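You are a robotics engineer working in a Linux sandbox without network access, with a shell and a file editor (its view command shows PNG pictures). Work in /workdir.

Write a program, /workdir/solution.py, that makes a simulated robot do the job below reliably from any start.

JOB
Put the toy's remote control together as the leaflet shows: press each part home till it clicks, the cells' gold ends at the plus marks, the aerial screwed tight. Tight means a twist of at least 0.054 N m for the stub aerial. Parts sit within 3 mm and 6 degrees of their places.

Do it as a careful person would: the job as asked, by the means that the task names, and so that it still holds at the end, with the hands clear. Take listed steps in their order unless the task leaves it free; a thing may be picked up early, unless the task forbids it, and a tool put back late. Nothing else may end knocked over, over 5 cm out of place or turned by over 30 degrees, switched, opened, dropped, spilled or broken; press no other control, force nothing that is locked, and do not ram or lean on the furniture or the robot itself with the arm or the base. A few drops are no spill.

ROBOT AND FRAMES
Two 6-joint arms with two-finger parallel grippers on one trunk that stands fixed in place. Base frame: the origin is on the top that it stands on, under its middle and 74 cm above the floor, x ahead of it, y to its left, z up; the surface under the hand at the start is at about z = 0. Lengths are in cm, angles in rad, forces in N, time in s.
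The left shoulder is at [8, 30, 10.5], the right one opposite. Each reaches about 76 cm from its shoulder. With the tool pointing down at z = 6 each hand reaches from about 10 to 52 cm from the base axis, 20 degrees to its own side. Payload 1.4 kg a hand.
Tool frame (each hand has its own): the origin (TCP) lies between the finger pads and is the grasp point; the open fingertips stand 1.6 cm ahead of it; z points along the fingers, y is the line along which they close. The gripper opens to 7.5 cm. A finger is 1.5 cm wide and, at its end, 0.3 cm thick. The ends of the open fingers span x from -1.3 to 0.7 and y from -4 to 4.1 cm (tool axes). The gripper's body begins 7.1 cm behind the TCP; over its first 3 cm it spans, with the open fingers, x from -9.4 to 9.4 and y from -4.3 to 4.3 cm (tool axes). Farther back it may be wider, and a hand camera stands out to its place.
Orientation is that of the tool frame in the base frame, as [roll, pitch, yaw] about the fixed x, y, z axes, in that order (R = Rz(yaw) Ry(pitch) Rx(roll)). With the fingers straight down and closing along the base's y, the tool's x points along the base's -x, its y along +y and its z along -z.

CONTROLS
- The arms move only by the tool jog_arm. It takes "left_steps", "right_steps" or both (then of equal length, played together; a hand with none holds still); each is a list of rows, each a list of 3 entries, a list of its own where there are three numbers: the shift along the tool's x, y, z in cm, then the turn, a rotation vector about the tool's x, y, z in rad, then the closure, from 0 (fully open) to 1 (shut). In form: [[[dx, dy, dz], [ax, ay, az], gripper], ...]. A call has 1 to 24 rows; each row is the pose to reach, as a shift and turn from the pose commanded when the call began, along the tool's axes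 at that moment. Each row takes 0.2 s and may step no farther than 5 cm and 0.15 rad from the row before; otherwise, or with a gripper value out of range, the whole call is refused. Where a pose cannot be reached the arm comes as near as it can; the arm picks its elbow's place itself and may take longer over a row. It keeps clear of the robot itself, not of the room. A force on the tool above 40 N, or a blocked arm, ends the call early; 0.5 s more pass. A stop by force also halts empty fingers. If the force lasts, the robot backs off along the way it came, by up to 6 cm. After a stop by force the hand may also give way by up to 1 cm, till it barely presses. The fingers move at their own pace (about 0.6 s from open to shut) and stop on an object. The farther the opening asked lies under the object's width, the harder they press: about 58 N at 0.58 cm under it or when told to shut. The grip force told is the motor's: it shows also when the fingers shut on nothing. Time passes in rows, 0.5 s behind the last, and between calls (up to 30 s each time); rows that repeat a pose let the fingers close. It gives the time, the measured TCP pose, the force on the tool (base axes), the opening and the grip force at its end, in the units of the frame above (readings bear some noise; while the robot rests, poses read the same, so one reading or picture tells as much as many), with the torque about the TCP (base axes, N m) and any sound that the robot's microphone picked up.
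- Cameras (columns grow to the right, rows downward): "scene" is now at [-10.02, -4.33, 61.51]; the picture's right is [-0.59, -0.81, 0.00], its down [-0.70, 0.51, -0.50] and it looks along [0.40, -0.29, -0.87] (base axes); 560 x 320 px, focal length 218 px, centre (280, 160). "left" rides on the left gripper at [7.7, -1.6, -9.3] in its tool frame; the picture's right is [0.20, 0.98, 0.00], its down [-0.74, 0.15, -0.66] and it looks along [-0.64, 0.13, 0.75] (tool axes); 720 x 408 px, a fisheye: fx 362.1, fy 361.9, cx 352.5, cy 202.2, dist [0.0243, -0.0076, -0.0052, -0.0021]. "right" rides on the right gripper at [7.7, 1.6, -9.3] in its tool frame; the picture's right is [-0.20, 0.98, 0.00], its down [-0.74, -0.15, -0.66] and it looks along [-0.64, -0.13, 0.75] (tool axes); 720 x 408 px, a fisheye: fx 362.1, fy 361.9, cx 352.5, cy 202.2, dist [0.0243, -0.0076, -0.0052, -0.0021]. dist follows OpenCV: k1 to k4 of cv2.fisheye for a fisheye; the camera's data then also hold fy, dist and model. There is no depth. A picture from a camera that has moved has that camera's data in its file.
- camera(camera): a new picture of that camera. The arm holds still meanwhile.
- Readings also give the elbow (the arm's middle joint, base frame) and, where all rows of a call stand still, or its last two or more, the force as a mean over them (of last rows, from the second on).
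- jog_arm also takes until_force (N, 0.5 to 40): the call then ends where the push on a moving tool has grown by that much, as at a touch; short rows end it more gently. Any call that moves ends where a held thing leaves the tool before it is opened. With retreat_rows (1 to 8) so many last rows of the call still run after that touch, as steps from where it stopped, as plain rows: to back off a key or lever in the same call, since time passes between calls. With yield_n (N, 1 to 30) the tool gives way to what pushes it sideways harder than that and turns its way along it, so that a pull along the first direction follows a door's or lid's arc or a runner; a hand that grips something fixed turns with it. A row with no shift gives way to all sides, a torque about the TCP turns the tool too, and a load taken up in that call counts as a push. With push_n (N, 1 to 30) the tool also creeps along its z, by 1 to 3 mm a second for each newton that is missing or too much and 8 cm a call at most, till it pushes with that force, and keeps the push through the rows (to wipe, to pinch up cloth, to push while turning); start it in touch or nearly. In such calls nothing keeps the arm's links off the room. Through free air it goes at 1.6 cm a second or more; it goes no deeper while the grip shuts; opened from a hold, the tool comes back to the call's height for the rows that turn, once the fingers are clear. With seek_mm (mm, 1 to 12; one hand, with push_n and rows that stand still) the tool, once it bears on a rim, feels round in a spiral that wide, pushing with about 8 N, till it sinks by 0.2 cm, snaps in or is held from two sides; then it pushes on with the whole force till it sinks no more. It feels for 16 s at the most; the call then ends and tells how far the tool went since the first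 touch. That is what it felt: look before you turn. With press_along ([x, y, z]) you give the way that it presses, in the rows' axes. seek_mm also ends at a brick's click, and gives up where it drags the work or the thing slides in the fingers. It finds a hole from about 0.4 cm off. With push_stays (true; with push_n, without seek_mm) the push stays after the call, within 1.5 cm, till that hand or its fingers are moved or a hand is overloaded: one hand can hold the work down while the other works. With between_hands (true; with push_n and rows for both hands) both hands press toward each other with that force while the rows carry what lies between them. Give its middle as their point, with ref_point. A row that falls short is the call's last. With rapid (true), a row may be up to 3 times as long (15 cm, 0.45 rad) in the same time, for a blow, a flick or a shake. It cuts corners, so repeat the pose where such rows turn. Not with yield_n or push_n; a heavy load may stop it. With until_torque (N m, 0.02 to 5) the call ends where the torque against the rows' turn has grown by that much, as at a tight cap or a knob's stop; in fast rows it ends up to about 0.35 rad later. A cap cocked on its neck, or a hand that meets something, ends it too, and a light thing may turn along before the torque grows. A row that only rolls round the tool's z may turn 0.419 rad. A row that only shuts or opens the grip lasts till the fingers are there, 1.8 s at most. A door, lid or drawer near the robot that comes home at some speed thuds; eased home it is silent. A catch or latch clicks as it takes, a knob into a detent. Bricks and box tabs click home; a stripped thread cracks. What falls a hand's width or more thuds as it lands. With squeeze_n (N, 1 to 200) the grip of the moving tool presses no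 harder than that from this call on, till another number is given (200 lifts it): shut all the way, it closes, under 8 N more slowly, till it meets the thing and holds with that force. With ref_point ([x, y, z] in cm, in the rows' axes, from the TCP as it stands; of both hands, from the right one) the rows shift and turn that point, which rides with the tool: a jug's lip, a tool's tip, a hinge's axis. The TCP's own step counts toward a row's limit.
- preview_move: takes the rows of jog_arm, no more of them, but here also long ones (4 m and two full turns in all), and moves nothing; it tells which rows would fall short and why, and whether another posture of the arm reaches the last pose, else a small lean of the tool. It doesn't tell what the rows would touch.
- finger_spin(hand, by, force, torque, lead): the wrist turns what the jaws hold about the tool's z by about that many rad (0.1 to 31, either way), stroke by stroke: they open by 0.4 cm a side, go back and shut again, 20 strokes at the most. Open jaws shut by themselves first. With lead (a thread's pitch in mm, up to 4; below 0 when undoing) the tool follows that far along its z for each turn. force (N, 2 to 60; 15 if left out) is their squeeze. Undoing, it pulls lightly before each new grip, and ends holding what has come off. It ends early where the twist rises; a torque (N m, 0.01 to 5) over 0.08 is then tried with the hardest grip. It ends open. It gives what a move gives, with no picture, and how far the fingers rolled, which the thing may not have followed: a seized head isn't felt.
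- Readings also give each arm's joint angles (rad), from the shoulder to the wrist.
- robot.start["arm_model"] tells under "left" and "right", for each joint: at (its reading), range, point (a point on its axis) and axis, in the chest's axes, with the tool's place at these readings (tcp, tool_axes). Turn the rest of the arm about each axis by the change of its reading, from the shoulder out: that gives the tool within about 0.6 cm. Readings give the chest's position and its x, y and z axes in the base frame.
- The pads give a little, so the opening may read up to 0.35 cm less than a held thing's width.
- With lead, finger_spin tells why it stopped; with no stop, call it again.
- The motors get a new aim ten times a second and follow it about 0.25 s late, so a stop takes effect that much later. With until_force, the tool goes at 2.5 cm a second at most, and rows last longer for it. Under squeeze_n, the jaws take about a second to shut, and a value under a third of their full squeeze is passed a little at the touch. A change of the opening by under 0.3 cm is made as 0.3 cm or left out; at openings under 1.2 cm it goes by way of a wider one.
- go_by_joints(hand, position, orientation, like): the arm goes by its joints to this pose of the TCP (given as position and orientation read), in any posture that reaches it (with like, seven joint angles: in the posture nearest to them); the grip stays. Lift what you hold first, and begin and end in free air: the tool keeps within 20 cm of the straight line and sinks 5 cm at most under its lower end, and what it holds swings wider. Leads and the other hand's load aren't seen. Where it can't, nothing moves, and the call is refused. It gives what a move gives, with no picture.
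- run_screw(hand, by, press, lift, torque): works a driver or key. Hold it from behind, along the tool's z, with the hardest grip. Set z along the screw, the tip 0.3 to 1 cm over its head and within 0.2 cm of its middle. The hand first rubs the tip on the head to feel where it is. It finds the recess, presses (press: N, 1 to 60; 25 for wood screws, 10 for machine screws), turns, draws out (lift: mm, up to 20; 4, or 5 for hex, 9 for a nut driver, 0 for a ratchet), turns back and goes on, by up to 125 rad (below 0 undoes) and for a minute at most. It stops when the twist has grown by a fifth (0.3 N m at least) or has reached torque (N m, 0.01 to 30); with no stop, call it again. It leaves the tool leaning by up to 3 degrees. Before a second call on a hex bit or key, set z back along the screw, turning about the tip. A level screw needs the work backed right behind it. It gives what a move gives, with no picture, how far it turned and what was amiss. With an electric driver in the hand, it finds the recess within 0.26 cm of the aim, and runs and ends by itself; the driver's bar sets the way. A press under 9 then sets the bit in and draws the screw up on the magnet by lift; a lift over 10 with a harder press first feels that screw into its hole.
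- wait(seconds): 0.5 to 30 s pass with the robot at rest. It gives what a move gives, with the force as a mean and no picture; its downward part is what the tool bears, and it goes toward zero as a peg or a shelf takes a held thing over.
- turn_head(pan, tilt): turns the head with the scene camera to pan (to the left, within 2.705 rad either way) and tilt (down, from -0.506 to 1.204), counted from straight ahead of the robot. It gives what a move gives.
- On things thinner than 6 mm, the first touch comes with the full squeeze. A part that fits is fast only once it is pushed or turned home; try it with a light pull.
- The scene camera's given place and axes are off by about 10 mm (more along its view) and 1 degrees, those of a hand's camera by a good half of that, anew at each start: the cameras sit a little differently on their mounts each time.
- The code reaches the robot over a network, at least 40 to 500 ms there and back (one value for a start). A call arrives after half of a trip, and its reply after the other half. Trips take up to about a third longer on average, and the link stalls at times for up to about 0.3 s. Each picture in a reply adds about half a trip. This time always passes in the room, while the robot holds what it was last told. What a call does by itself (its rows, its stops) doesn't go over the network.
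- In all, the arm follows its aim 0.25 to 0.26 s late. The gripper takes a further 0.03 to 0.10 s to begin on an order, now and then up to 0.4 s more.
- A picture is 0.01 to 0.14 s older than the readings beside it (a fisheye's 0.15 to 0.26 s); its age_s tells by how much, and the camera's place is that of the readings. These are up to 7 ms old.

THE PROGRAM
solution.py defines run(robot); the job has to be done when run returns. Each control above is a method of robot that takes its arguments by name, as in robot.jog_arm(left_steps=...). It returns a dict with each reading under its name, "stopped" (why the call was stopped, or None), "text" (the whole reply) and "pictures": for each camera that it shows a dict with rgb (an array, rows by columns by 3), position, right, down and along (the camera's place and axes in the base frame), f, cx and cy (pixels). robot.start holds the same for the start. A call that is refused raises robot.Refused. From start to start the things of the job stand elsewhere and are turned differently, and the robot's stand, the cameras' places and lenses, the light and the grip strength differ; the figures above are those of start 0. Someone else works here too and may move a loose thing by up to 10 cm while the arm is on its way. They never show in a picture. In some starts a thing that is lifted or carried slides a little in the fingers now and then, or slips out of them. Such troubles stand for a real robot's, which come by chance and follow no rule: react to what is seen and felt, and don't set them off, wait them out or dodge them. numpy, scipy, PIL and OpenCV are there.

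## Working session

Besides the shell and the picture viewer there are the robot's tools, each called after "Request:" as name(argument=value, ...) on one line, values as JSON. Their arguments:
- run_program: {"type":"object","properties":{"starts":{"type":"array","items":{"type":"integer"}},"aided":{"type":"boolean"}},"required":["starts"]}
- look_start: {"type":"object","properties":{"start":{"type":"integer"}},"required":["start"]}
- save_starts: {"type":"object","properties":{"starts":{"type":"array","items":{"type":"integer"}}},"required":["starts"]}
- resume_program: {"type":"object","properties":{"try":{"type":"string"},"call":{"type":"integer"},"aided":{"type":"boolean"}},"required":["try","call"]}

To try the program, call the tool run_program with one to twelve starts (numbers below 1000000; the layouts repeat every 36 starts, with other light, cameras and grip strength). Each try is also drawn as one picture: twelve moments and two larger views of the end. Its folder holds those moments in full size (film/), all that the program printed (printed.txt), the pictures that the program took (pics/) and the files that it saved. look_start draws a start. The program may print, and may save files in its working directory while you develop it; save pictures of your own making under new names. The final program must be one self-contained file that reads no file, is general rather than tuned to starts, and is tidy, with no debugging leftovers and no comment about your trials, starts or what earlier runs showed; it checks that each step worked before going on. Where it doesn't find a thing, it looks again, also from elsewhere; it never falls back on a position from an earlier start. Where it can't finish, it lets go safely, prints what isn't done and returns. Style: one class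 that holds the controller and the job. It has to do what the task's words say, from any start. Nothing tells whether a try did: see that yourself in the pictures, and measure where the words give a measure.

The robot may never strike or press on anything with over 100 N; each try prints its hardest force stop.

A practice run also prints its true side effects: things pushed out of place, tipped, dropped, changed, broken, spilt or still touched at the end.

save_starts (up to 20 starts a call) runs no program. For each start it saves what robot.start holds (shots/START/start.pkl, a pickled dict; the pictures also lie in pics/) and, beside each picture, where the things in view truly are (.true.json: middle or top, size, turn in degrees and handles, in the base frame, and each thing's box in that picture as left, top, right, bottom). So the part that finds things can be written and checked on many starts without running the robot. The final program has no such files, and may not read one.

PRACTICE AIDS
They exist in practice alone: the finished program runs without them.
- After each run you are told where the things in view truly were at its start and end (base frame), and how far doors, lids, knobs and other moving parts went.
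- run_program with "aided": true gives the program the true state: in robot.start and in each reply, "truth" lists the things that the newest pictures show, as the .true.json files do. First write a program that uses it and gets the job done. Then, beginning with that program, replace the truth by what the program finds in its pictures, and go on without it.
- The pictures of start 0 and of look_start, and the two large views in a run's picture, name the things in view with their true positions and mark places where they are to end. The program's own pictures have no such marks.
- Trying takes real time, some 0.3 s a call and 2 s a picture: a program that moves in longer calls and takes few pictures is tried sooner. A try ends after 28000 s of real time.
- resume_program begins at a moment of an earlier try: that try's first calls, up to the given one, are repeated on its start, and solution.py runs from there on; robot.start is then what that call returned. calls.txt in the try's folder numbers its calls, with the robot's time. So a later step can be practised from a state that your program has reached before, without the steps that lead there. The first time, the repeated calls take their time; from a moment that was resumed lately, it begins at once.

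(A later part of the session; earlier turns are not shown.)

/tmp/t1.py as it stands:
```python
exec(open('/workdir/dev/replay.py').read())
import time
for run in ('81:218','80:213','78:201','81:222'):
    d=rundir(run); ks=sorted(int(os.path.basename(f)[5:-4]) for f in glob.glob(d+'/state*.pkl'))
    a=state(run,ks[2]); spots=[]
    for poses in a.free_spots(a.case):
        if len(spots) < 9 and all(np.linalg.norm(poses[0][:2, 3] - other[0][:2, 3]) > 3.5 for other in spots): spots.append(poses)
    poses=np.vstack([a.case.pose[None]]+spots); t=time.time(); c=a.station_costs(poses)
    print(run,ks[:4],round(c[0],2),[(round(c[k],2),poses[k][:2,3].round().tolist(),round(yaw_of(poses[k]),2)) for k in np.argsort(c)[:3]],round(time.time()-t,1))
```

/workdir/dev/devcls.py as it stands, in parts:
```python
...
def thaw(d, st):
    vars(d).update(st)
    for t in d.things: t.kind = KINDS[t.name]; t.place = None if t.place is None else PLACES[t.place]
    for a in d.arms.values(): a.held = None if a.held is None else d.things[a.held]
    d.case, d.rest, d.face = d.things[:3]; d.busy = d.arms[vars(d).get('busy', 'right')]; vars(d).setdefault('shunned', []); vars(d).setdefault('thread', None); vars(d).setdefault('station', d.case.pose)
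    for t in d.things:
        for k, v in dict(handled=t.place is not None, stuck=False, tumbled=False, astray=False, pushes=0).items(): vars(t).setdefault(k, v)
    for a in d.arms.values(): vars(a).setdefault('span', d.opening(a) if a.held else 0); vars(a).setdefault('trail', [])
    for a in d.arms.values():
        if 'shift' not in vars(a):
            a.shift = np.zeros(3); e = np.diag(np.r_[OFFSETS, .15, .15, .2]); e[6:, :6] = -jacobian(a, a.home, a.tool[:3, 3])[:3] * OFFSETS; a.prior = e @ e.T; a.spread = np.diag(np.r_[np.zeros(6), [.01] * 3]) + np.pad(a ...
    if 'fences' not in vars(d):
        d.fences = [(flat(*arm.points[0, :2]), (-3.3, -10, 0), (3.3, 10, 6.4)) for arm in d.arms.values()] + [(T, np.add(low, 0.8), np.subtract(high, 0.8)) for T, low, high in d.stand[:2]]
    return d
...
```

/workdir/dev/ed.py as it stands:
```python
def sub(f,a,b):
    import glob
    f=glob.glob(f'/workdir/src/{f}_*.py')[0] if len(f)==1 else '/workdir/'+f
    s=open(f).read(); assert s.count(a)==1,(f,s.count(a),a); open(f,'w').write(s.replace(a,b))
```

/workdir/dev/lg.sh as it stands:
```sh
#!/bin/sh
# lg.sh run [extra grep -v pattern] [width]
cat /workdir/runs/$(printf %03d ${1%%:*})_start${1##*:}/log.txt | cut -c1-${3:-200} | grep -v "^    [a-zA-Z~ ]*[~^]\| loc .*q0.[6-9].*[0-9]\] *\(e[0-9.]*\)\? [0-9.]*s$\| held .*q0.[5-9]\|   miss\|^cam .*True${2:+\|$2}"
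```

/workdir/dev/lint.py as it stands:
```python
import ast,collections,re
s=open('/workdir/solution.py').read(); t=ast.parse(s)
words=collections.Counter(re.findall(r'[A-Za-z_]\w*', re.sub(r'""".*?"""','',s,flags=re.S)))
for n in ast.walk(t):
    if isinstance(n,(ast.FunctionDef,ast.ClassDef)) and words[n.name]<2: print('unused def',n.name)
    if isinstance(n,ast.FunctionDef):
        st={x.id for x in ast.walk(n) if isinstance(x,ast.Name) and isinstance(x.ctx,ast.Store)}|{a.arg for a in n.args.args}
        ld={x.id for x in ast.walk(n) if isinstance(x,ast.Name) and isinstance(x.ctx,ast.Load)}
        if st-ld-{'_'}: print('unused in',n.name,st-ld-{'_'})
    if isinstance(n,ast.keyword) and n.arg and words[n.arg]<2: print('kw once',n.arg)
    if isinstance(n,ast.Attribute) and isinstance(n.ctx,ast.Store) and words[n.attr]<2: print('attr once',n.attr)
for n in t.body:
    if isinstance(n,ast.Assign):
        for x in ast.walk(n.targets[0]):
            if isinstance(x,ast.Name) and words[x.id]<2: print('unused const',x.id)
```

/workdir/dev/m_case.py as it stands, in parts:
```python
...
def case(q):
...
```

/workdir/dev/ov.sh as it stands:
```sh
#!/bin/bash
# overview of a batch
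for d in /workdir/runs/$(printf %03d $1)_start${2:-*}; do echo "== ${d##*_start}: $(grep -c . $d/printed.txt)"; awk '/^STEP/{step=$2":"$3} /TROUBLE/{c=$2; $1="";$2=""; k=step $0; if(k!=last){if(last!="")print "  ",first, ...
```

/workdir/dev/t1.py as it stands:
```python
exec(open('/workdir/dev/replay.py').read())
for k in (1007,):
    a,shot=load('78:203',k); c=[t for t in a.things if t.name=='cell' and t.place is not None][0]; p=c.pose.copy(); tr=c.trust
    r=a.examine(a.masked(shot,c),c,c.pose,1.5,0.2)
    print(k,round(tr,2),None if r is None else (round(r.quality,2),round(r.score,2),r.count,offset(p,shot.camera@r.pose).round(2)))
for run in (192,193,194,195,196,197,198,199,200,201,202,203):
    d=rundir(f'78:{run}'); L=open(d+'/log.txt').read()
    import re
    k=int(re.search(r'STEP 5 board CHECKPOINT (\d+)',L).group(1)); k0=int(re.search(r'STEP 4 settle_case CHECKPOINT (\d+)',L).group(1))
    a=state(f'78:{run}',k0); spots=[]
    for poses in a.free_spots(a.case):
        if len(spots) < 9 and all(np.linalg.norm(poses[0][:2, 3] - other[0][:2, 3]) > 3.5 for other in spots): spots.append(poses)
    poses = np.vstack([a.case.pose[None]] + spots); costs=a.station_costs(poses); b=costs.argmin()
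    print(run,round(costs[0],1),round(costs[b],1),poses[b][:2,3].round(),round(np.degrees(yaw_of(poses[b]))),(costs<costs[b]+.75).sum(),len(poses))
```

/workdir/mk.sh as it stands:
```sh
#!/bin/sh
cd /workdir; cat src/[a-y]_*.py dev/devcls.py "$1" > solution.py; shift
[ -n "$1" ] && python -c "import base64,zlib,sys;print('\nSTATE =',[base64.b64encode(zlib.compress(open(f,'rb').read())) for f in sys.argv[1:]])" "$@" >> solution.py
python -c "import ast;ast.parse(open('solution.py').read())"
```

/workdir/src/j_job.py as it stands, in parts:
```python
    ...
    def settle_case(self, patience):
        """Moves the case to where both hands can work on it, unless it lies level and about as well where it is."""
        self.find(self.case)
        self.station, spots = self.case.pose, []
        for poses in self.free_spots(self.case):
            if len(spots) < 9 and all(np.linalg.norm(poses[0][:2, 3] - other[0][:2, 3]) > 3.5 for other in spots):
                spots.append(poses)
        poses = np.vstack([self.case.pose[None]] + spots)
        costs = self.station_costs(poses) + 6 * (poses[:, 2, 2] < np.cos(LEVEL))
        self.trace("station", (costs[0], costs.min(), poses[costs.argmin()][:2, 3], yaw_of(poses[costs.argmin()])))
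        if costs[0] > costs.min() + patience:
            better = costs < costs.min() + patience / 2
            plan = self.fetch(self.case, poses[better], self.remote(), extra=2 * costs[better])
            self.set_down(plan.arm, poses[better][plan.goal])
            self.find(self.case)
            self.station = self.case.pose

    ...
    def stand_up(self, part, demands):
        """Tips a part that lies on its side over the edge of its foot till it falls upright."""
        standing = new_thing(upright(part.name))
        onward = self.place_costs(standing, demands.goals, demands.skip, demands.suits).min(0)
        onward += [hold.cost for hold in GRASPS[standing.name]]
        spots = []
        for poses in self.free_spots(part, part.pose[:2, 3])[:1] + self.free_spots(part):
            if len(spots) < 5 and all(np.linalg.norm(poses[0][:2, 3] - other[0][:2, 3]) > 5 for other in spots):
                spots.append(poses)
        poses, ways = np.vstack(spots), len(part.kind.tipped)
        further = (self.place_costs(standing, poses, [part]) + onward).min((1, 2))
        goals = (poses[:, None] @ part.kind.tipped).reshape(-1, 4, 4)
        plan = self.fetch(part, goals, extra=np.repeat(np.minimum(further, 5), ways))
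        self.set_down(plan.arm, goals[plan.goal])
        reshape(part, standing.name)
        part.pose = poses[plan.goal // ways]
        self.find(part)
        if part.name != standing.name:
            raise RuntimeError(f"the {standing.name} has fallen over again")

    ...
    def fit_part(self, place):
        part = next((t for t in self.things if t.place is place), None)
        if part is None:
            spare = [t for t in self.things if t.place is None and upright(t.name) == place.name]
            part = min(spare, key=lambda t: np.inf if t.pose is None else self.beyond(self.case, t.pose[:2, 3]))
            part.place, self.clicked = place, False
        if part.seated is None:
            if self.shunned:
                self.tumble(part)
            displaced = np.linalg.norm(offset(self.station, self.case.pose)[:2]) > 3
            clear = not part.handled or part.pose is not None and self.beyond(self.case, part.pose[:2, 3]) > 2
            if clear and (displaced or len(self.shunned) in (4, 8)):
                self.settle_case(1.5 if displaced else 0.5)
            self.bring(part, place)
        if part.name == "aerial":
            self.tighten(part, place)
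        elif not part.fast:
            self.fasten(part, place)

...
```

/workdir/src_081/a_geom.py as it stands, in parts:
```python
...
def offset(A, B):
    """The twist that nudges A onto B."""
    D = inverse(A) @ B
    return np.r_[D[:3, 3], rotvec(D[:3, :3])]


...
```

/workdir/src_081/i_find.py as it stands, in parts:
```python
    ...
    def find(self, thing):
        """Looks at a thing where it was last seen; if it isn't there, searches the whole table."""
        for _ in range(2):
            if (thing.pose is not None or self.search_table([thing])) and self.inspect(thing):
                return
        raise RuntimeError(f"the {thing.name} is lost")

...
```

```bash
cd /workdir && dev/ov.sh 81 217; grep -n -i "force\b.*stop\|STOP" runs/081_start226/log.txt | head; grep -n "stopped\|hardest" runs/081_start226/*.txt | head -5
```

```text
== 217: 0
   SLIP case [26.16, -2.4, 4.36, -0.27, -0.06, 30.13] since grip 12.4
   LANDED [([26.6, -2.8, 1.7], [0.0, 3.4], 31.0, 0)]
   c65 4:settle_case  the case has slipped out x1
   SLIP face cover [25.27, -16.04, 4.08, 0.03, -0.54, 179.39] since grip 1.9
   LANDED [([25.3, -15.9, 0.7], [0.0, 1.4], 177.0, 0)]
   c365 10:face  the face cover has slipped out x1
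   c852 14:cell  the case is not where it was x1
   c941 14:cell  the cell does not sit home x2
   SLIP case [23.61, 9.6, 6.01, -5.85, -4.91, 177.48] since grip 6.4
   LANDED [([23.0, 9.6, 2.7], [0.0, 5.3], -175.0, 8)]
   c1060 15:cell  the case has slipped out x1
   c1136 15:cell  the case is not where it was x3
   SLIP case [24.69, -4.43, 3.98, 0.98, 0.15, 29.81] since grip 1.8
   LANDED [([26.0, -4.7, 1.7], [0.0, 3.4], 34.0, 0)]
   c1347 15:cell  the case has slipped out x1
89:   !! c91 stopped in row 4 (left hand): the held thing left the tool; the commanded pose is now the measured one ['stopped in row 4 (left hand): the held thing left the tool; the commanded pose is now the measured one']
167:   !! c218 stopped in row 1 (right hand): the force on the tool passed its limit at 40 N (the readings are from after the stop); the commanded pose is now the measured one ['stopped in row 1 (right hand): the force on the tool passed its limit at 40 N (the readings are from after the stop); the commanded pose is now the measured one']
runs/081_start226/log.txt:89:   !! c91 stopped in row 4 (left hand): the held thing left the tool; the commanded pose is now the measured one ['stopped in row 4 (left hand): the held thing left the tool; the commanded pose is now the measured one']
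runs/081_start226/log.txt:167:   !! c218 stopped in row 1 (right hand): the force on the tool passed its limit at 40 N (the readings are from after the stop); the commanded pose is now the measured one ['stopped in row 1 (right hand): the force on the tool passed its limit at 40 N (the readings are from after the stop); the commanded pose is now the measured one']
```

```bash
cd /workdir && sed -i 's/a=state(run,ks\[2\])/a=state(run,ks[5])/' /tmp/t1.py && OMP_NUM_THREADS=1 python /tmp/t1.py; sed -n 150,175p runs/081_start226/log.txt | cut -c1-170; sed -n 1,12p runs/081_start226/log.txt >/dev/null; sed -n 80,95p runs/081_start226/log.txt | cut -c1-170
```

```text
81:218 [0, 1, 2, 37] 4.0 [(np.float64(0.0), [20.0, 0.0], np.float64(-2.09)), (np.float64(0.0), [20.0, 0.0], np.float64(-0.52)), (np.float64(0.0), [20.0, 0.0], np.float64(-1.05))] 1.2
80:213 [0, 1, 2, 34] 4.0 [(np.float64(0.74), [14.0, -4.0], np.float64(0.52)), (np.float64(0.8), [32.0, 2.0], np.float64(-1.05)), (np.float64(0.83), [16.0, 10.0], np.float64(0.0))] 0.7
78:201 [0, 1, 2, 37] 4.17 [(np.float64(0.0), [20.0, 0.0], np.float64(-0.52)), (np.float64(0.0), [20.0, -4.0], np.float64(-2.62)), (np.float64(0.0), [20.0, 0.0], np.float64(-1.05))] 1.0
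81:222 [0, 1, 2, 34] 0.04 [(np.float64(0.03), [18.0, 2.0], np.float64(-1.57)), (np.float64(0.04), [18.0, 2.0], np.float64(-1.57)), (np.float64(0.72), [20.0, -4.0], np.float64(-1.05))] 0.5
   grip c173 1.92 52.9 [0.0, -0.3, 0.3]
   hold c173 [0.08, 0.07, -0.07] [-0.3, 0.2, 0.1]
   touch c179 5.99 -14.98 0.25 -0.03 0.51 -90.42 F -0.2 0.5 4.1 o 1.92
 loc 185 r propped switch q0.77 s0.79 n165 [18.05, -11.91, 0.23, 0.03, 0.43, -119.92] e0.2 0.1s
   plan c185 ('propped switch', 'right', (4.641039127346946), (1.072279969132612), ([ 18., -12.]))
 loc 188 r propped switch q0.83 s0.80 n204 [18.32, -11.7, 0.2, -0.48, 0.92, -119.84] e0.2 0.2s
 loc 191 r propped switch q0.86 s0.80 n198 [18.36, -11.75, 0.18, 0.15, 0.59, -119.88] e0.3 0.2s
   grip c195 1.94 53.2 [0.0, 0.9, 0.1]
   hold c195 [-0.01, -0.13, 0.11] [-0.2, 0.3, 0.1]
   touch c200 5.97 -15.2 0.16 0.8 -0.52 59.16 F 1.1 0.4 3.5 o 1.94
 loc 204 r propped switch q0.82 s0.80 n155 [17.69, -12.34, 0.24, 0.05, -0.48, 30.1] e0.2 0.2s
   plan c204 ('propped switch', 'right', (4.064718490270633), (1.072279969132612), None)
 loc 207 r propped switch q0.88 s0.75 n223 [17.84, -12.34, 0.3, 0.8, 0.28, 30.0] e0.1 0.1s
 loc 209 r propped switch q0.85 s0.70 n243 [17.84, -12.27, 0.18, 0.53, 0.85, 30.07] e0.1 0.2s
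   grip c212 1.9 53.6 [0.5, 0.0, 0.5]
   hold c212 [-0.02, -0.11, -0.03] [-0.1, 0.3, 0.1]
   touch c217 3.99 -8.36 1.52 -83.9 -0.47 149.96 F -1.9 -0.9 5.0 o 1.9
   !! c218 stopped in row 1 (right hand): the force on the tool passed its limit at 40 N (the readings are from after the stop); the commanded pose is now the measured on
 loc 222 r switch q0.79 s0.78 n210 [18.19, -6.23, 0.15, -0.56, 0.23, 120.01] e0.2 0.1s
   plan c222 ('switch', 'left', (0.04556063765298412), (0.0), None)
 loc 226 l switch q0.90 s0.78 n241 [18.25, -6.13, 0.5, 0.76, 1.23, 120.61] e0.1 0.2s
 loc 230 l switch q0.72 s0.80 n236 [18.4, -6.06, 0.49, 0.65, 0.08, 120.47] e0.1 0.2s
   touch c233 3.6 -9.67 0.26 -179.88 0.45 60.16 F -0.6 1.2 2.1 o 3.61
   floor c233 -0.23497475469667295
   grip c239 1.92 53.3 [0.5, -1.1, -0.4]
   hold c239 [-0.08, -0.02, 0.21] [0.0, 0.3, -0.1]
STEP 5 board CHECKPOINT 74
 loc 76 l board q0.79 s0.75 n462 [43.11, 25.55, 1.4, 0.28, -0.14, -92.5] e0.2 0.1s
   plan c76 ('board', 'left', (1.135360116158536), (0.0), None)
 loc 79 l board q0.92 s0.79 n472 [43.2, 25.45, 1.27, 0.25, -0.77, -92.61] e0.1 0.1s
 loc 82 l board q0.94 s0.76 n544 [43.24, 25.65, 1.36, 0.27, -0.51, -92.27] e0.3 0.2s
   touch c84 10.11 28.65 2.11 178.95 11.56 117.45 F 0.9 -1.0 4.0 o 2.51
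   floor c84 0.0788122567269538
   grip c90 1.69 52.9 [0.4, 0.4, -0.3]
   hold c90 [0.1, 0.02, 0.07] [0.1, -0.3, -0.2]
   !! c91 stopped in row 4 (left hand): the held thing left the tool; the commanded pose is now the measured one ['stopped in row 4 (left hand): the held thing left the t
   TROUBLE c91 the board has slipped out
   SLIP board [42.91, 25.66, 5.36, -0.52, -0.39, -92.05] since grip 1.4
      at jog:1035 < jog:2610 < play:1045 < move:1058 < rise:1071 < pick:1724 < fetch:1613 < bring:2316 < fit_part:2398
   LANDED [([42.8, 25.6, 2.0], [1.5, 2.6], -92.0, 0)]
 loc 95 l case q0.85 s0.75 n1265 [19.98, 4.04, 0.19, -0.94, 0.19, -30.23] e0.1 0.2s
 loc 97 l case None 0.1s
```

```bash
cd /workdir && dev/lg.sh 81:217 | awk '/^STEP 14/{f=1} f' | grep -v "^   press\|^   touch\|^   floor\|^   hold\|^   grip\|^      at" | sed -E 's/([0-9]\.[0-9]{2})[0-9]+/\1/g' | cut -c1-150 | head -120
```

```text
STEP 14 cell CHECKPOINT 780
   plan c783 ('cell', 'left', (2.81), (0.05), ([ 28., -12.]))
   plan c810 ('cell', 'left', (0.94), (0.05), None)
 held 843 cell () q0.26 s0.17 n35 d [0.01, 0.02, -0.02] [-0.0, 3.1, -0.7] open 1.27
 held 843 cell (True,) q0.45 s0.31 n62 d [-0.08, -0.04, -0.48] [0.2, -0.4, 1.9] open 1.27
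   TAP c843 2.63 -1.86 1.23 -0.13 -3.38 -0.67 F -0.2 -0.4 4.7 o 1.27
      truth [([2.9, -1.88, 1.9], [0.9, 2.9], 1, 20)]
 loc 852 l case None 1.4s
   TROUBLE c852 the case is not where it was
 loc 857 r case None 0.5s
 loc 859 r case None 0.5s
 loc 862 l case None 1.4s
 loc 865 r case None 0.4s
 loc 867 r case None 0.5s
 loc 876 l rest None 0.1s
   !! c920 None ['heard: thud']
 loc 923 l case q0.58 s0.62 n924 [23.17, 10.34, 0.86, -3.67, -5.25, 176.68] e0.2 0.4s
   tips c929 [0.1, 0.16, -0.84] [-0.2, -0.2, -0.1]
   tips c931 [0.14, 0.01, -0.87] [0.2, -0.0, 0.0]
   tips c933 [0.19, 0.08, -0.95] [0.2, 0.1, 0.1]
   tips c935 [0.03, 0.05, -0.79] [-0.1, 0.1, -0.1]
   TROUBLE c941 the cell does not sit home
   tips c952 [0.06, 0.17, -0.91] [0.2, -0.2, -0.3]
   tips c954 [0.08, 0.19, -0.91] [0.1, 0.1, -0.2]
   tips c956 [0.11, 0.17, -0.79] [-0.1, -0.0, 0.1]
   tips c958 [0.01, -0.03, -0.91] [0.0, -0.2, 0.3]
   TROUBLE c963 the cell does not sit home
   plan c969 ('cell', 'right', (5.67), (1.63), ([24.,  0.]))
   plan c991 ('cell', 'left', (3.31), (1.63), None)
   TAP c1017 2.74 -1.9 1.82 -0.33 0.76 -0.23 F -0.4 -0.4 3.5 o 1.24
      truth [([2.7, -1.86, 3.3], [2.2, 4.3], -1, 121)]
   tips c1028 [0.02, 0.37, -0.84] [0.6, -0.5, -0.2]
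   tips c1030 [0.2, 0.03, -0.47] [0.7, -0.3, -0.1]
   tips c1032 [-0.08, 0.01, -0.89] [0.2, -0.1, 0.0]
   !! c1035 None ['heard: snap']
DONE cell calls 257 cpu 101 t 2069 [([2.7, -1.86, 3.3], [2.2, 4.4], -1, 120)]
   ALSO [([-0.06, 1.2, 2.8], [1.2, 4.4], 0, 7)] [([3.84, 1.3, 5.1], [4.4, 5.8], 135, 7), ([-4.27, 1.28, 4.3], [3.6, 5.1], 162, 7)] [([0.0, 5.3], 7)]
STEP 15 cell CHECKPOINT 1037
   station c1040 ((13.59), (0.0), ([24., -6.]), (2.61))
   plan c1040 ('case', 'right', (1.57), (0.0), None)
   !! c1060 stopped in row 1 (right hand): the held thing left the tool; the commanded pose is now the measured one ['stopped in row 1 (right hand): t
   TROUBLE c1060 the case has slipped out
   SLIP case [23.61, 9.6, 6.01, -5.85, -4.91, 177.48] since grip 6.4
   LANDED [([23.0, 9.6, 2.7], [0.0, 5.3], -175.0, 8)]
 loc 1065 l case None 2.2s
   plan c1069 ('cell', 'left', (7.97), (0.12), ([24.,  0.]))
   !! c1072 None ['every row is in reach']
   plan c1103 ('cell', 'right', (2.38), (0.12), None)
 loc 1124 r case q0.57 s0.61 n838 [22.71, 9.88, 1.23, -5.47, -3.82, -174.92] e0.3 2.4s
 held 1127 cell (True,) q0.49 s0.04 n43 d [-0.98, -0.13, 0.92] [0.8, 3.0, 2.2] open 1.24
 loc 1131 r case q0.58 s0.60 n1067 [22.47, 9.96, 1.36, -6.69, -4.59, -175.08] e0.5 1.3s
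 loc 1136 r case None 1.5s
   TROUBLE c1136 the case is not where it was
   pull c1140 ((1.06), [(0.18), (0.59)])
   sticks False [([-2.92, -1.91, 3.6], [2.6, 4.5], 0, 10), ([2.82, -1.9, 2.7], [1.5, 3.9], -2, 128)]
   plan c1154 ('cell', 'right', (4.19), (0.92), ([28., -4.]))
   plan c1179 ('cell', 'right', (2.88), (0.92), None)
 held 1199 cell (True,) q0.47 s0.08 n41 d [-0.21, -0.12, 0.38] [1.3, 8.9, 3.3] open 1.24
 held 1203 cell (True,) q0.37 s0.07 n33 d [-0.51, -0.13, 0.8] [1.4, 5.7, 2.9] open 1.24
 loc 1205 r case q0.59 s0.60 n1108 [22.45, 9.83, 1.41, -6.63, -4.69, -174.12] e0.4 1.5s
 loc 1207 r case q0.55 s0.61 n1055 [22.45, 9.78, 1.44, -6.53, -4.72, -174.04] e0.4 1.5s
 held 1207 cell (True,) q0.40 s0.08 n37 d [-0.86, -0.15, 0.79] [1.1, 3.4, 2.2] open 1.24
 loc 1211 r case None 1.5s
   TROUBLE c1211 the case is not where it was
   pull c1214 ((1.05), [(0.12), (0.59)])
   sticks False [([-2.93, -2.01, 3.6], [2.6, 4.5], 1, 12), ([2.82, -1.9, 2.7], [1.5, 3.9], -2, 128)]
   plan c1232 ('cell', 'left', (5.31), (1.74), ([20., -4.]))
   plan c1257 ('cell', 'right', (4.67), (1.74), None)
 loc 1276 r case q0.58 s0.59 n873 [22.59, 9.74, 1.33, -5.19, -3.98, -173.18] e0.3 2.4s
 held 1276 cell (True,) q0.44 s0.00 n40 d [-0.85, -0.28, 1.21] [1.3, 3.4, 2.9] open 1.24
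 loc 1279 r case q0.59 s0.60 n1017 [22.56, 9.79, 1.44, -6.32, -4.43, -173.66] e0.3 1.5s
 held 1279 cell (True,) q0.39 s0.06 n34 d [-0.72, -0.08, 0.61] [0.9, 3.4, 2.2] open 1.24
 loc 1281 r case q0.55 s0.60 n1047 [22.55, 9.82, 1.44, -6.72, -4.51, -173.7] e0.4 1.5s
 loc 1285 r case None 1.5s
   TROUBLE c1285 the case is not where it was
   pull c1289 ((1.04), [(0.13), (0.56)])
   sticks False [([-2.87, -2.07, 3.5], [2.6, 4.4], 1, 10), ([2.78, -1.95, 2.7], [1.5, 3.9], -1, 128)]
   station c1302 ((12.9), (1.82e-11), ([ 22., -10.]), (2.61))
   plan c1302 ('case', 'left', (3.63), (3.65e-11), ([26., -4.]))
   plan c1329 ('case', 'left', (2.01), (3.65e-11), None)
   !! c1347 stopped in row 4 (left hand): the held thing left the tool; the commanded pose is now the measured one ['stopped in row 4 (left hand): the
   TROUBLE c1347 the case has slipped out
   SLIP case [24.69, -4.43, 3.98, 0.98, 0.15, 29.81] since grip 1.8
   LANDED [([26.0, -4.7, 1.7], [0.0, 3.4], 34.0, 0)]
   station c1354 ((3.90), (7.51e-06), ([12., -8.]), (2.09))
   plan c1354 ('case', 'right', (3.05), (1.50e-05), ([ 32., -14.]))
   plan c1380 ('case', 'right', (2.23), (1.50e-05), None)
 loc 1405 l case None 0.1s
   plan c1405 ('cell', 'left', (1.46), (1.46e-09), ([24.,  0.]))
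   plan c1429 ('cell', 'right', (1.25), (1.46e-09), None)
   TAP c1454 -2.91 -1.93 1.77 -0.0 -1.75 0.41 F 0.8 -1.1 4.0 o 1.24
      truth [([-2.8, -1.94, 1.9], [1.1, 2.6], 0, 3), ([2.81, -1.92, 1.4], [0.4, 2.3], -2, 123)]
   tips c1464 [0.12, 0.06, -1.16] [-0.2, -0.4, -0.2]
   tips c1466 [-0.02, 0.05, -0.82] [0.1, -0.2, -0.3]
   !! c1468 None ['heard: snap']
DONE cell calls 433 cpu 144 t 2957 [([-2.76, -1.98, 1.9], [1.0, 2.7], 0, 3), ([2.79, -1.96, 1.4], [0.4, 2.3], -1, 123)]
   ALSO [([-0.02, 1.17, 1.9], [1.2, 2.7], 0, 0)] [([4.1, 1.1, 3.9], [3.3, 4.5], 136, 0), ([-4.1, 1.1, 3.9], [3.3, 4.5], 162, 0)] [([0.0, 3.4], 0)]
STEP 16 battery cover CHECKPOINT 1470
   plan c1473 ('battery cover', 'left', (1.55), (0.0), ([26.,  0.]))
   plan c1502 ('battery cover', 'left', (0.45), (0.0), None)
   TAP c1528 -0.12 -2.13 1.93 0.46 -0.3 0.02 F 0.2 0.0 2.9 o 2.26
      truth [([-0.13, -2.23, 2.5], [1.8, 3.2], 0, 1)]
   TAP c1531 0.11 -2.17 1.86 -0.38 0.34 -0.06 F 0.3 0.5 5.7 o 2.26
      truth [([0.09, -2.25, 2.4], [1.8, 3.1], 0, 1)]
   TAP c1534 0.06 -1.89 2.06 0.09 0.41 0.04 F 1.1 0.6 4.5 o 2.26
      truth [([0.07, -1.89, 2.6], [2.0, 3.2], 0, 0)]
   drop c1536 0.58
   tips c1546 [-0.03, 0.01, -0.77] [0.8, -0.4, -0.4]
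   !! c1550 None ['heard: snap']
DONE battery cover calls 83 cpu 10 t 3107 [([0.07, -1.89, 2.0], [1.3, 2.6], 0, 0)]
   ALSO [([-0.02, 1.17, 1.9], [1.2, 2.7], 0, 0)] [([4.15, 1.18, 3.9], [3.3, 4.5], 136, 0), ([-4.1, 1.1, 3.9], [3.3, 4.5], 162, 0)] [([0.0, 3.4], 0)]
END 1554
```

```bash
cd /workdir && cat > /tmp/e2.py <<'EOF'
exec(open('dev/ed.py').read())
sub('j', '''        self.station, spots = self.case.pose, []
''', '''        spots = []
''')
sub('j', '''            self.find(self.case)
            self.station = self.case.pose
''', '''            self.find(self.case)
        self.station = self.case.pose
''')
sub('j', '''            displaced = np.linalg.norm(offset(self.station, self.case.pose)[:2]) > 3
''', '''            displaced = np.linalg.norm(offset(self.station, self.case.pose)[:2]) > 3 and len(self.shunned) < 4
''')
EOF
python /tmp/e2.py; sed -i 's/stuck=False, //' dev/devcls.py; ./mk.sh dev/none.py && python dev/lint.py | tail -3; cat dev/devcls.py | head -150
```

```text
kw once indices
kw once return_predecessors
kw once seconds


import pickle, time, traceback, os
np.set_printoptions(suppress=True, linewidth=200, precision=2)
TN = {'remote control case': 'case', 'parts rest': 'rest', 'circuit board': 'board', 'lever switch': 'lying switch', 'horn button': 'button', 'radio module': 'module',
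      'face cover': 'face cover', 'lever knob': 'knob', 'stub aerial': 'aerial', 'battery cell': 'cell', 'battery cover': 'battery cover'}
LOG = open('log.txt', 'w')
def log(*a):
    print(*a, file=LOG); LOG.flush()
def fmt(T): return np.r_[T[:3, 3], np.degrees(Rotation.from_matrix(T[:3, :3]).as_euler('xyz'))].round(2).tolist()
def tw(o): return f'{o[:3].round(2).tolist()} {np.degrees(o[3:]).round(1).tolist()}'
def freeze(d):
    idx = lambda x, L: None if x is None else [t is x for t in L].index(True)
    ts = [Rec(**dict(vars(t), kind=None, place=idx(t.place, PLACES))) for t in d.things]
    arms = {h: Rec(**dict(vars(a), held=idx(a.held, d.things))) for h, a in d.arms.items()}
    st = {k: v for k, v in vars(d).items() if k not in ('robot', 'things', 'case', 'rest', 'face', 'arms', 'picture', 'reading', 'shots', 'dropped')}
    st.update(things=ts, arms=arms, busy=d.busy.hand, reading={k: v for k, v in d.reading.items() if k not in ('pictures', 'arm_model')})
    return st
def thaw(d, st):
    vars(d).update(st)
    for t in d.things: t.kind = KINDS[t.name]; t.place = None if t.place is None else PLACES[t.place]
    for a in d.arms.values(): a.held = None if a.held is None else d.things[a.held]
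    d.case, d.rest, d.face = d.things[:3]; d.busy = d.arms[vars(d).get('busy', 'right')]; vars(d).setdefault('shunned', []); vars(d).setdefault('thread', None); vars(d).setdefault('station', d.case.pose)
    for t in d.things:
        for k, v in dict(handled=t.place is not None, tumbled=False, astray=False, pushes=0).items(): vars(t).setdefault(k, v)
    for a in d.arms.values(): vars(a).setdefault('span', d.opening(a) if a.held else 0); vars(a).setdefault('trail', [])
    for a in d.arms.values():
        if 'shift' not in vars(a):
            a.shift = np.zeros(3); e = np.diag(np.r_[OFFSETS, .15, .15, .2]); e[6:, :6] = -jacobian(a, a.home, a.tool[:3, 3])[:3] * OFFSETS; a.prior = e @ e.T; a.spread = np.diag(np.r_[np.zeros(6), [.01] * 3]) + np.pad(a.spread, (0, 3)); d.old = True
    if 'fences' not in vars(d):
        d.fences = [(flat(*arm.points[0, :2]), (-3.3, -10, 0), (3.3, 10, 6.4)) for arm in d.arms.values()] + [(T, np.add(low, 0.8), np.subtract(high, 0.8)) for T, low, high in d.stand[:2]]
    return d
class Enough(Exception): pass
class Dev(Assembler):
    resumed = False; limit = 1900; calls = 0; dropped = None; truth = []; pressing = False; pressed = -9; step = 0; skipping = 0; stop_after = 99
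    def call(self, control, **a):
        if self.calls > self.limit: raise Enough()
        try: r = super().call(control, **a)
        finally: self.calls += 1
        if control == 'camera':
            self.picture = r['pictures'][a['camera']]; self.truth = r.get('truth', [])
            if self.dropped is not None and self.dropped.pose is not None:
                c = [t for t in self.truth if TN.get(t['name'], '#').endswith(upright(self.dropped.name)) and np.linalg.norm(self.dropped.pose[:2, 3] - t['centre'][:2]) < 12]
                if c: log('   LANDED', [(t['centre'], t['foot_top_z'], t['yaw'], t['tilt']) for t in c]); self.dropped = None
        else:
            extra = [l for l in r['text'].split('\n') if not l.startswith(('t:', 'stops so far', 'left_', 'right_', 'chest', 'head', 'left joints', 'right joints'))]
            if extra or r['stopped']: log('   !!', f'c{self.calls}', r['stopped'], extra)
        return r
    def grip(self, arm, force):
        super().grip(arm, force); r = self.reading; self.gripped = r['t']; log('   grip', f'c{self.calls}', self.opening(arm), r[arm.hand + '_gripper_force'], r[arm.hand + '_ft_force']); return r
    def snap(self, arm):
        shot = super().snap(arm); shot.n = self.calls
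        pickle.dump(dict(picture=dict(self.picture, rgb=None), hand=arm.hand,  state=freeze(self)), open(f'snap{self.calls:03d}.pkl', 'wb'))
        return shot
    def terr(self, thing):
        c = [t for t in self.truth if TN.get(t['name'], '#').endswith(upright(thing.name))]
        if not c: return ''
        mid = carry(thing.pose, (thing.kind.high + thing.kind.low) / 2)
        t = min(c, key=lambda t: np.linalg.norm(mid[:2] - t['centre'][:2])); e = mid[:2] - t['centre'][:2]
        return f'e{np.linalg.norm(e):.1f}' + (' WRONG' if np.linalg.norm(e) > 3 and thing.name not in LARGE or np.linalg.norm(e) > 5 else '')
    def locate(self, shot, thing, *a, **k):
        t0 = time.process_time(); r = super().locate(shot, thing, *a, **k)
        if r is not None or thing.pose is not None:
            log(f' loc {shot.n} {shot.arm.hand[0]} {thing.name}', None if r is None else f'q{r.quality:.2f} s{r.score:.2f} n{r.count} {fmt(thing.pose)} {self.terr(thing)}', f'{time.process_time() - t0:.1f}s')
        if r is not None: pickle.dump((thing.name, [t.name for t in self.things if t.fast] if thing is self.case else None, r.pose), open(f'fit{shot.n:03d}.pkl', 'ab'))
        return r
    def measure_held(self, shot, *a, **k):
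        r = super().measure_held(shot, *a, **k); p = shot.arm.held
        log(f' held {shot.n} {p.name} {a} q{r.quality:.2f} s{r.score:.2f} n{r.count} d', tw(np.kron(np.eye(2), p.in_tool[:3, :3]) @ offset(p.in_tool, shot.arm.mount @ r.pose)), 'open', self.opening(shot.arm))
        pickle.dump((p.name, None, r.pose), open(f'fit{shot.n:03d}.pkl', 'ab'))
        return r
    def sticks(self, arm):
        r = super().sticks(arm); log('   sticks', r, self.truth_rel(arm.held.name)); return r
    def sits(self, part, seat):
        r = super().sits(part, seat); log('   sits', r, self.truth_rel(part.name)); return r
    def truth_rel(self, name):
        c = [t for t in self.truth if t['name'] == 'remote control case']
        if not c: return None
        C = inverse(flat(*c[0]['centre'][:2], 0, np.radians(c[0]['yaw'])))
        out = [(carry(C, t['centre']).round(2).tolist(), t['foot_top_z'], round(float(wrap(t['yaw'] - c[0]['yaw'], 360))), t['tilt']) for t in self.truth if TN.get(t['name'], '').endswith(upright(name))]
        return [o for o in out if np.linalg.norm(o[0][:2]) < 8]
    def get(self, name, k=0): return [t for t in self.things if t.name == name][k]
    def trace(self, what, value):
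        log('  ', what, f'c{self.calls}', tw(value) if isinstance(value, np.ndarray) and value.shape == (6,) else str(value).replace('np.float64', '').replace('array', ''))
        if what == 'TROUBLE' and 'slipped' in str(value):
            arm = [a for a in self.arms.values() if a.held][0]; self.dropped = arm.held; log('   SLIP', arm.held.name, fmt(self.tool(arm) @ arm.held.in_tool), 'since grip', round(self.reading['t'] - self.gripped, 1))
        if what == 'TROUBLE' and len(self.shunned) >= 7: raise Enough()
        if what == 'TROUBLE':
            log('      at', ' < '.join(f'{f.name}:{f.lineno}' for f in traceback.extract_tb(value.__traceback__)[::-1] if f.name not in ('attempt',)))
    def tune(self, arm):
        super().tune(arm); log('   bias', f'c{self.calls}', np.degrees(arm.bias).round(1), arm.shift.round(1), np.degrees(np.sqrt(np.diag(arm.spread)[:6])).round(2))
    def state(self, arm, tag):
        r = self.reading; h = arm.hand
        rel = inverse(self.case.pose) @ self.tool(arm) @ arm.held.in_tool if arm.held else inverse(self.case.pose) @ self.tool(arm) @ pose((0, 0, TIP))
        log('  ', tag, f'c{self.calls}', *np.round(fmt(rel), 2), 'F', *r[h + '_ft_force'], 'o', r[h + '_opening'])
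    def compare(self, arm, seat, *a):
        m = super().compare(arm, seat, *a)
        if self.pressed == self.calls - 1: self.state(arm, 'TAP'); log('      truth', self.truth_rel(arm.held.name))
        return m
    def shove(self, *a):
        super().shove(*a); self.call('camera', camera=self.busy.hand); log('   shoved', f'c{self.calls}', self.busy.hand, self.truth_rel('battery cover'))
    def regrip(self, arm):
        super().regrip(arm); log('   regrip', self.truth_rel('aerial'), fmt(self.case.pose))
    def checkpoint(self):
        pickle.dump(freeze(self), open(f'state{self.calls}.pkl', 'wb'))
    def touch(self, arm, *a, **k):
        r = super().touch(arm, *a, **k); self.pressed = self.calls; self.state(arm, f'touch'); return r
    def press(self, arm, *a, **k):
        self.pressing = True
        try: return super().press(arm, *a, **k)
        finally: self.pressing = False; self.pressed = self.calls
    def jog(self, arm, *a, **k):
        r = super().jog(arm, *a, **k)
        if self.pressing: self.state(arm, 'press')
        return r
    def attempt(self, step, *a):
        if step.__name__ == 'press_again':
            if self.step > self.stop_after or self.resumed: return
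            if self.latched != a[1]: log('   AGAIN', self.latched, a[1], f'c{self.calls}')
            return super().attempt(step, *a)
        if self.skipping: self.skipping -= 1; return
        self.resumed = False
        if self.step > self.stop_after: return
        self.checkpoint(); c, t0 = self.calls, time.process_time(); name = a[0].name if a and hasattr(a[0], 'name') else step.__name__
        log('STEP', self.step, name, 'CHECKPOINT', self.calls)
        super().attempt(step, *a); self.step += 1
        log('DONE', name, f'calls {self.calls - c} cpu {time.process_time() - t0:.0f} t {self.reading["t"]:.0f}', self.truth_rel(name) if a and hasattr(a[0], 'name') else '')
        if self.step > 10: log('   ALSO', self.truth_rel('face cover'), self.truth_rel('knob'), [(t['foot_top_z'], t['tilt']) for t in self.truth if t['name'] == 'remote control case'])
STATE = None
def make(robot):
    if STATE is None: return Dev(robot)
    import base64, zlib
    key = lambda s: sum(np.abs(np.subtract(s['reading'][h + '_position'], robot.start[h + '_position'])).sum() for h in HANDS) if 'left_position' in robot.start else abs(s['reading']['t'] - robot.start.get('t', 0))
    d = thaw(Dev.__new__(Dev), min([pickle.loads(zlib.decompress(base64.b64decode(s))) for s in STATE], key=key)); d.robot = robot; d.skipping = d.step; d.resumed = True; vars(d).setdefault('latched', sum(t.fast and t.place.spot is not None for t in d.things))
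    return d
def run(robot, stop_after=99):
    d = make(robot); d.stop_after = stop_after
    try: d.work()
    except Enough: log('ENOUGH'); print('ENOUGH')
    except Exception: log(traceback.format_exc()); print('CRASH')
    log('END', d.calls)
```

```bash
cd /workdir && cat dev/smoke.sh; export OMP_NUM_THREADS=1; timeout 560 dev/smoke.sh 3 2>&1 | tail -5
```

```text
#!/bin/bash
cd /workdir; export OMP_NUM_THREADS=1
for s in "$@"; do timeout 560 python dev/mock.py $s > /tmp/m$s.txt 2>&1 & done; wait
for s in "$@"; do tail -4 /tmp/m$s.txt | cut -c1-200; grep -h "TROUBLE\|  at \|Error" /tmp/mock/$s/log.txt | cut -c1-150 | head -12; done
      at insert:1886 < bring:2326 < fit_part:2404
   TROUBLE c698 the aerial does not go onto its pins
      at insert:1886 < bring:2326 < fit_part:2404
   TROUBLE c1126 the case is not where it was
      at sight:1685 < bring:2338 < fit_part:2404
```

```bash
cd /workdir && cat /tmp/m3.txt | tail -4 | cut -c1-200; awk '/^STEP 13/{f=1} f' /tmp/mock/3/log.txt | grep -v "^ loc\|^ held\|miss\|press\|touch\|truth" | head -24 | cut -c1-150; grep -n "aerial" dev/mock.py | head
```

```text
mock 3 done in 195 s; robot time 1043
STEP 13 aerial CHECKPOINT 580
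   plan c583 ('aerial', 'left', (0.02920367320512196), (0.02920367320512196), ([24.,  0.]))
   floor c591 0.06929022761925108
   grip c594 1.26 0 [0, 0, 0]
   hold c594 [-0.0, -0.0, -0.0] [-0.0, 0.0, 0.0]
   plan c603 ('aerial', 'right', (0.02920367320512196), (0.02920367320512196), None)
   floor c612 0.6606378039715768
   grip c615 1.26 0 [0, 0, 0]
   hold c615 [-0.0, 0.0, -0.0] [-0.0, -0.0, -0.0]
   !! c624 None ['']
   !! c625 None ['']
   TAP c626 6.41 1.14 3.72 -0.13 -0.03 -0.14 F 0 0 0 o 1.26
   !! c628 None ['']
   !! c629 None ['']
   TAP c630 6.85 1.19 3.37 1.41 -0.18 -0.04 F 0 0 0 o 1.26
   !! c631 None ['']
   !! c632 None ['']
   !! c634 None ['']
   !! c635 None ['']
   TAP c636 6.89 1.12 3.38 0.05 -0.05 -0.11 F 0 0 0 o 1.26
   !! c637 None ['']
   !! c638 None ['']
   !! c640 None ['']
   !! c641 None ['']
8:NAMES={'remote control case': 'case', 'parts rest': 'rest', 'circuit board': 'board', 'lever switch': 'lying switch', 'horn button': 'button', 'radio module': 'module','face cover': 'face cover', 'lever knob': 'knob', 'stub aerial': 'aerial', 'battery cell': 'cell', 'battery cover': 'battery cover'}
16:SEATZ={'board':1.17,'switch':1.33,'button':1.33,'module':1.33,'face cover':1.15,'knob':3.1,'aerial':3.0,'cell':1.36,'battery cover':1.15}
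30:            if k: s.obj.append(Rec(name=k,full=t['name'],on=None,T=flat(*t['centre'][:2],{'board':1.5,'aerial':.6,'cell':t['centre'][2]}.get(k,0),np.radians(t['yaw']))))
59:                        if o.name!='rest' and (o.on is None or o.name=='aerial') and (p>K.low-.1).all() and (p<K.high+.1).all():
64:                out['text']='heard: snap'*(not s.held[h] or s.held[h][0].name not in ('aerial','button')); s.turned+=max(0,wrap(yaw_of(T0)-yaw_of(T))); T=s.T[h]=pose(T0[:3,3],T[:3,:3])
72:                elif any(o.name in('board','aerial') and o.on is None and np.linalg.norm(o.T[:2,3]-T[:2,3])<3 for o in s.obj): gap-=1.66 if T[2,3]>3.1 else .6
80:                if s.held[h] and s.held[h][0].name=='aerial':
```

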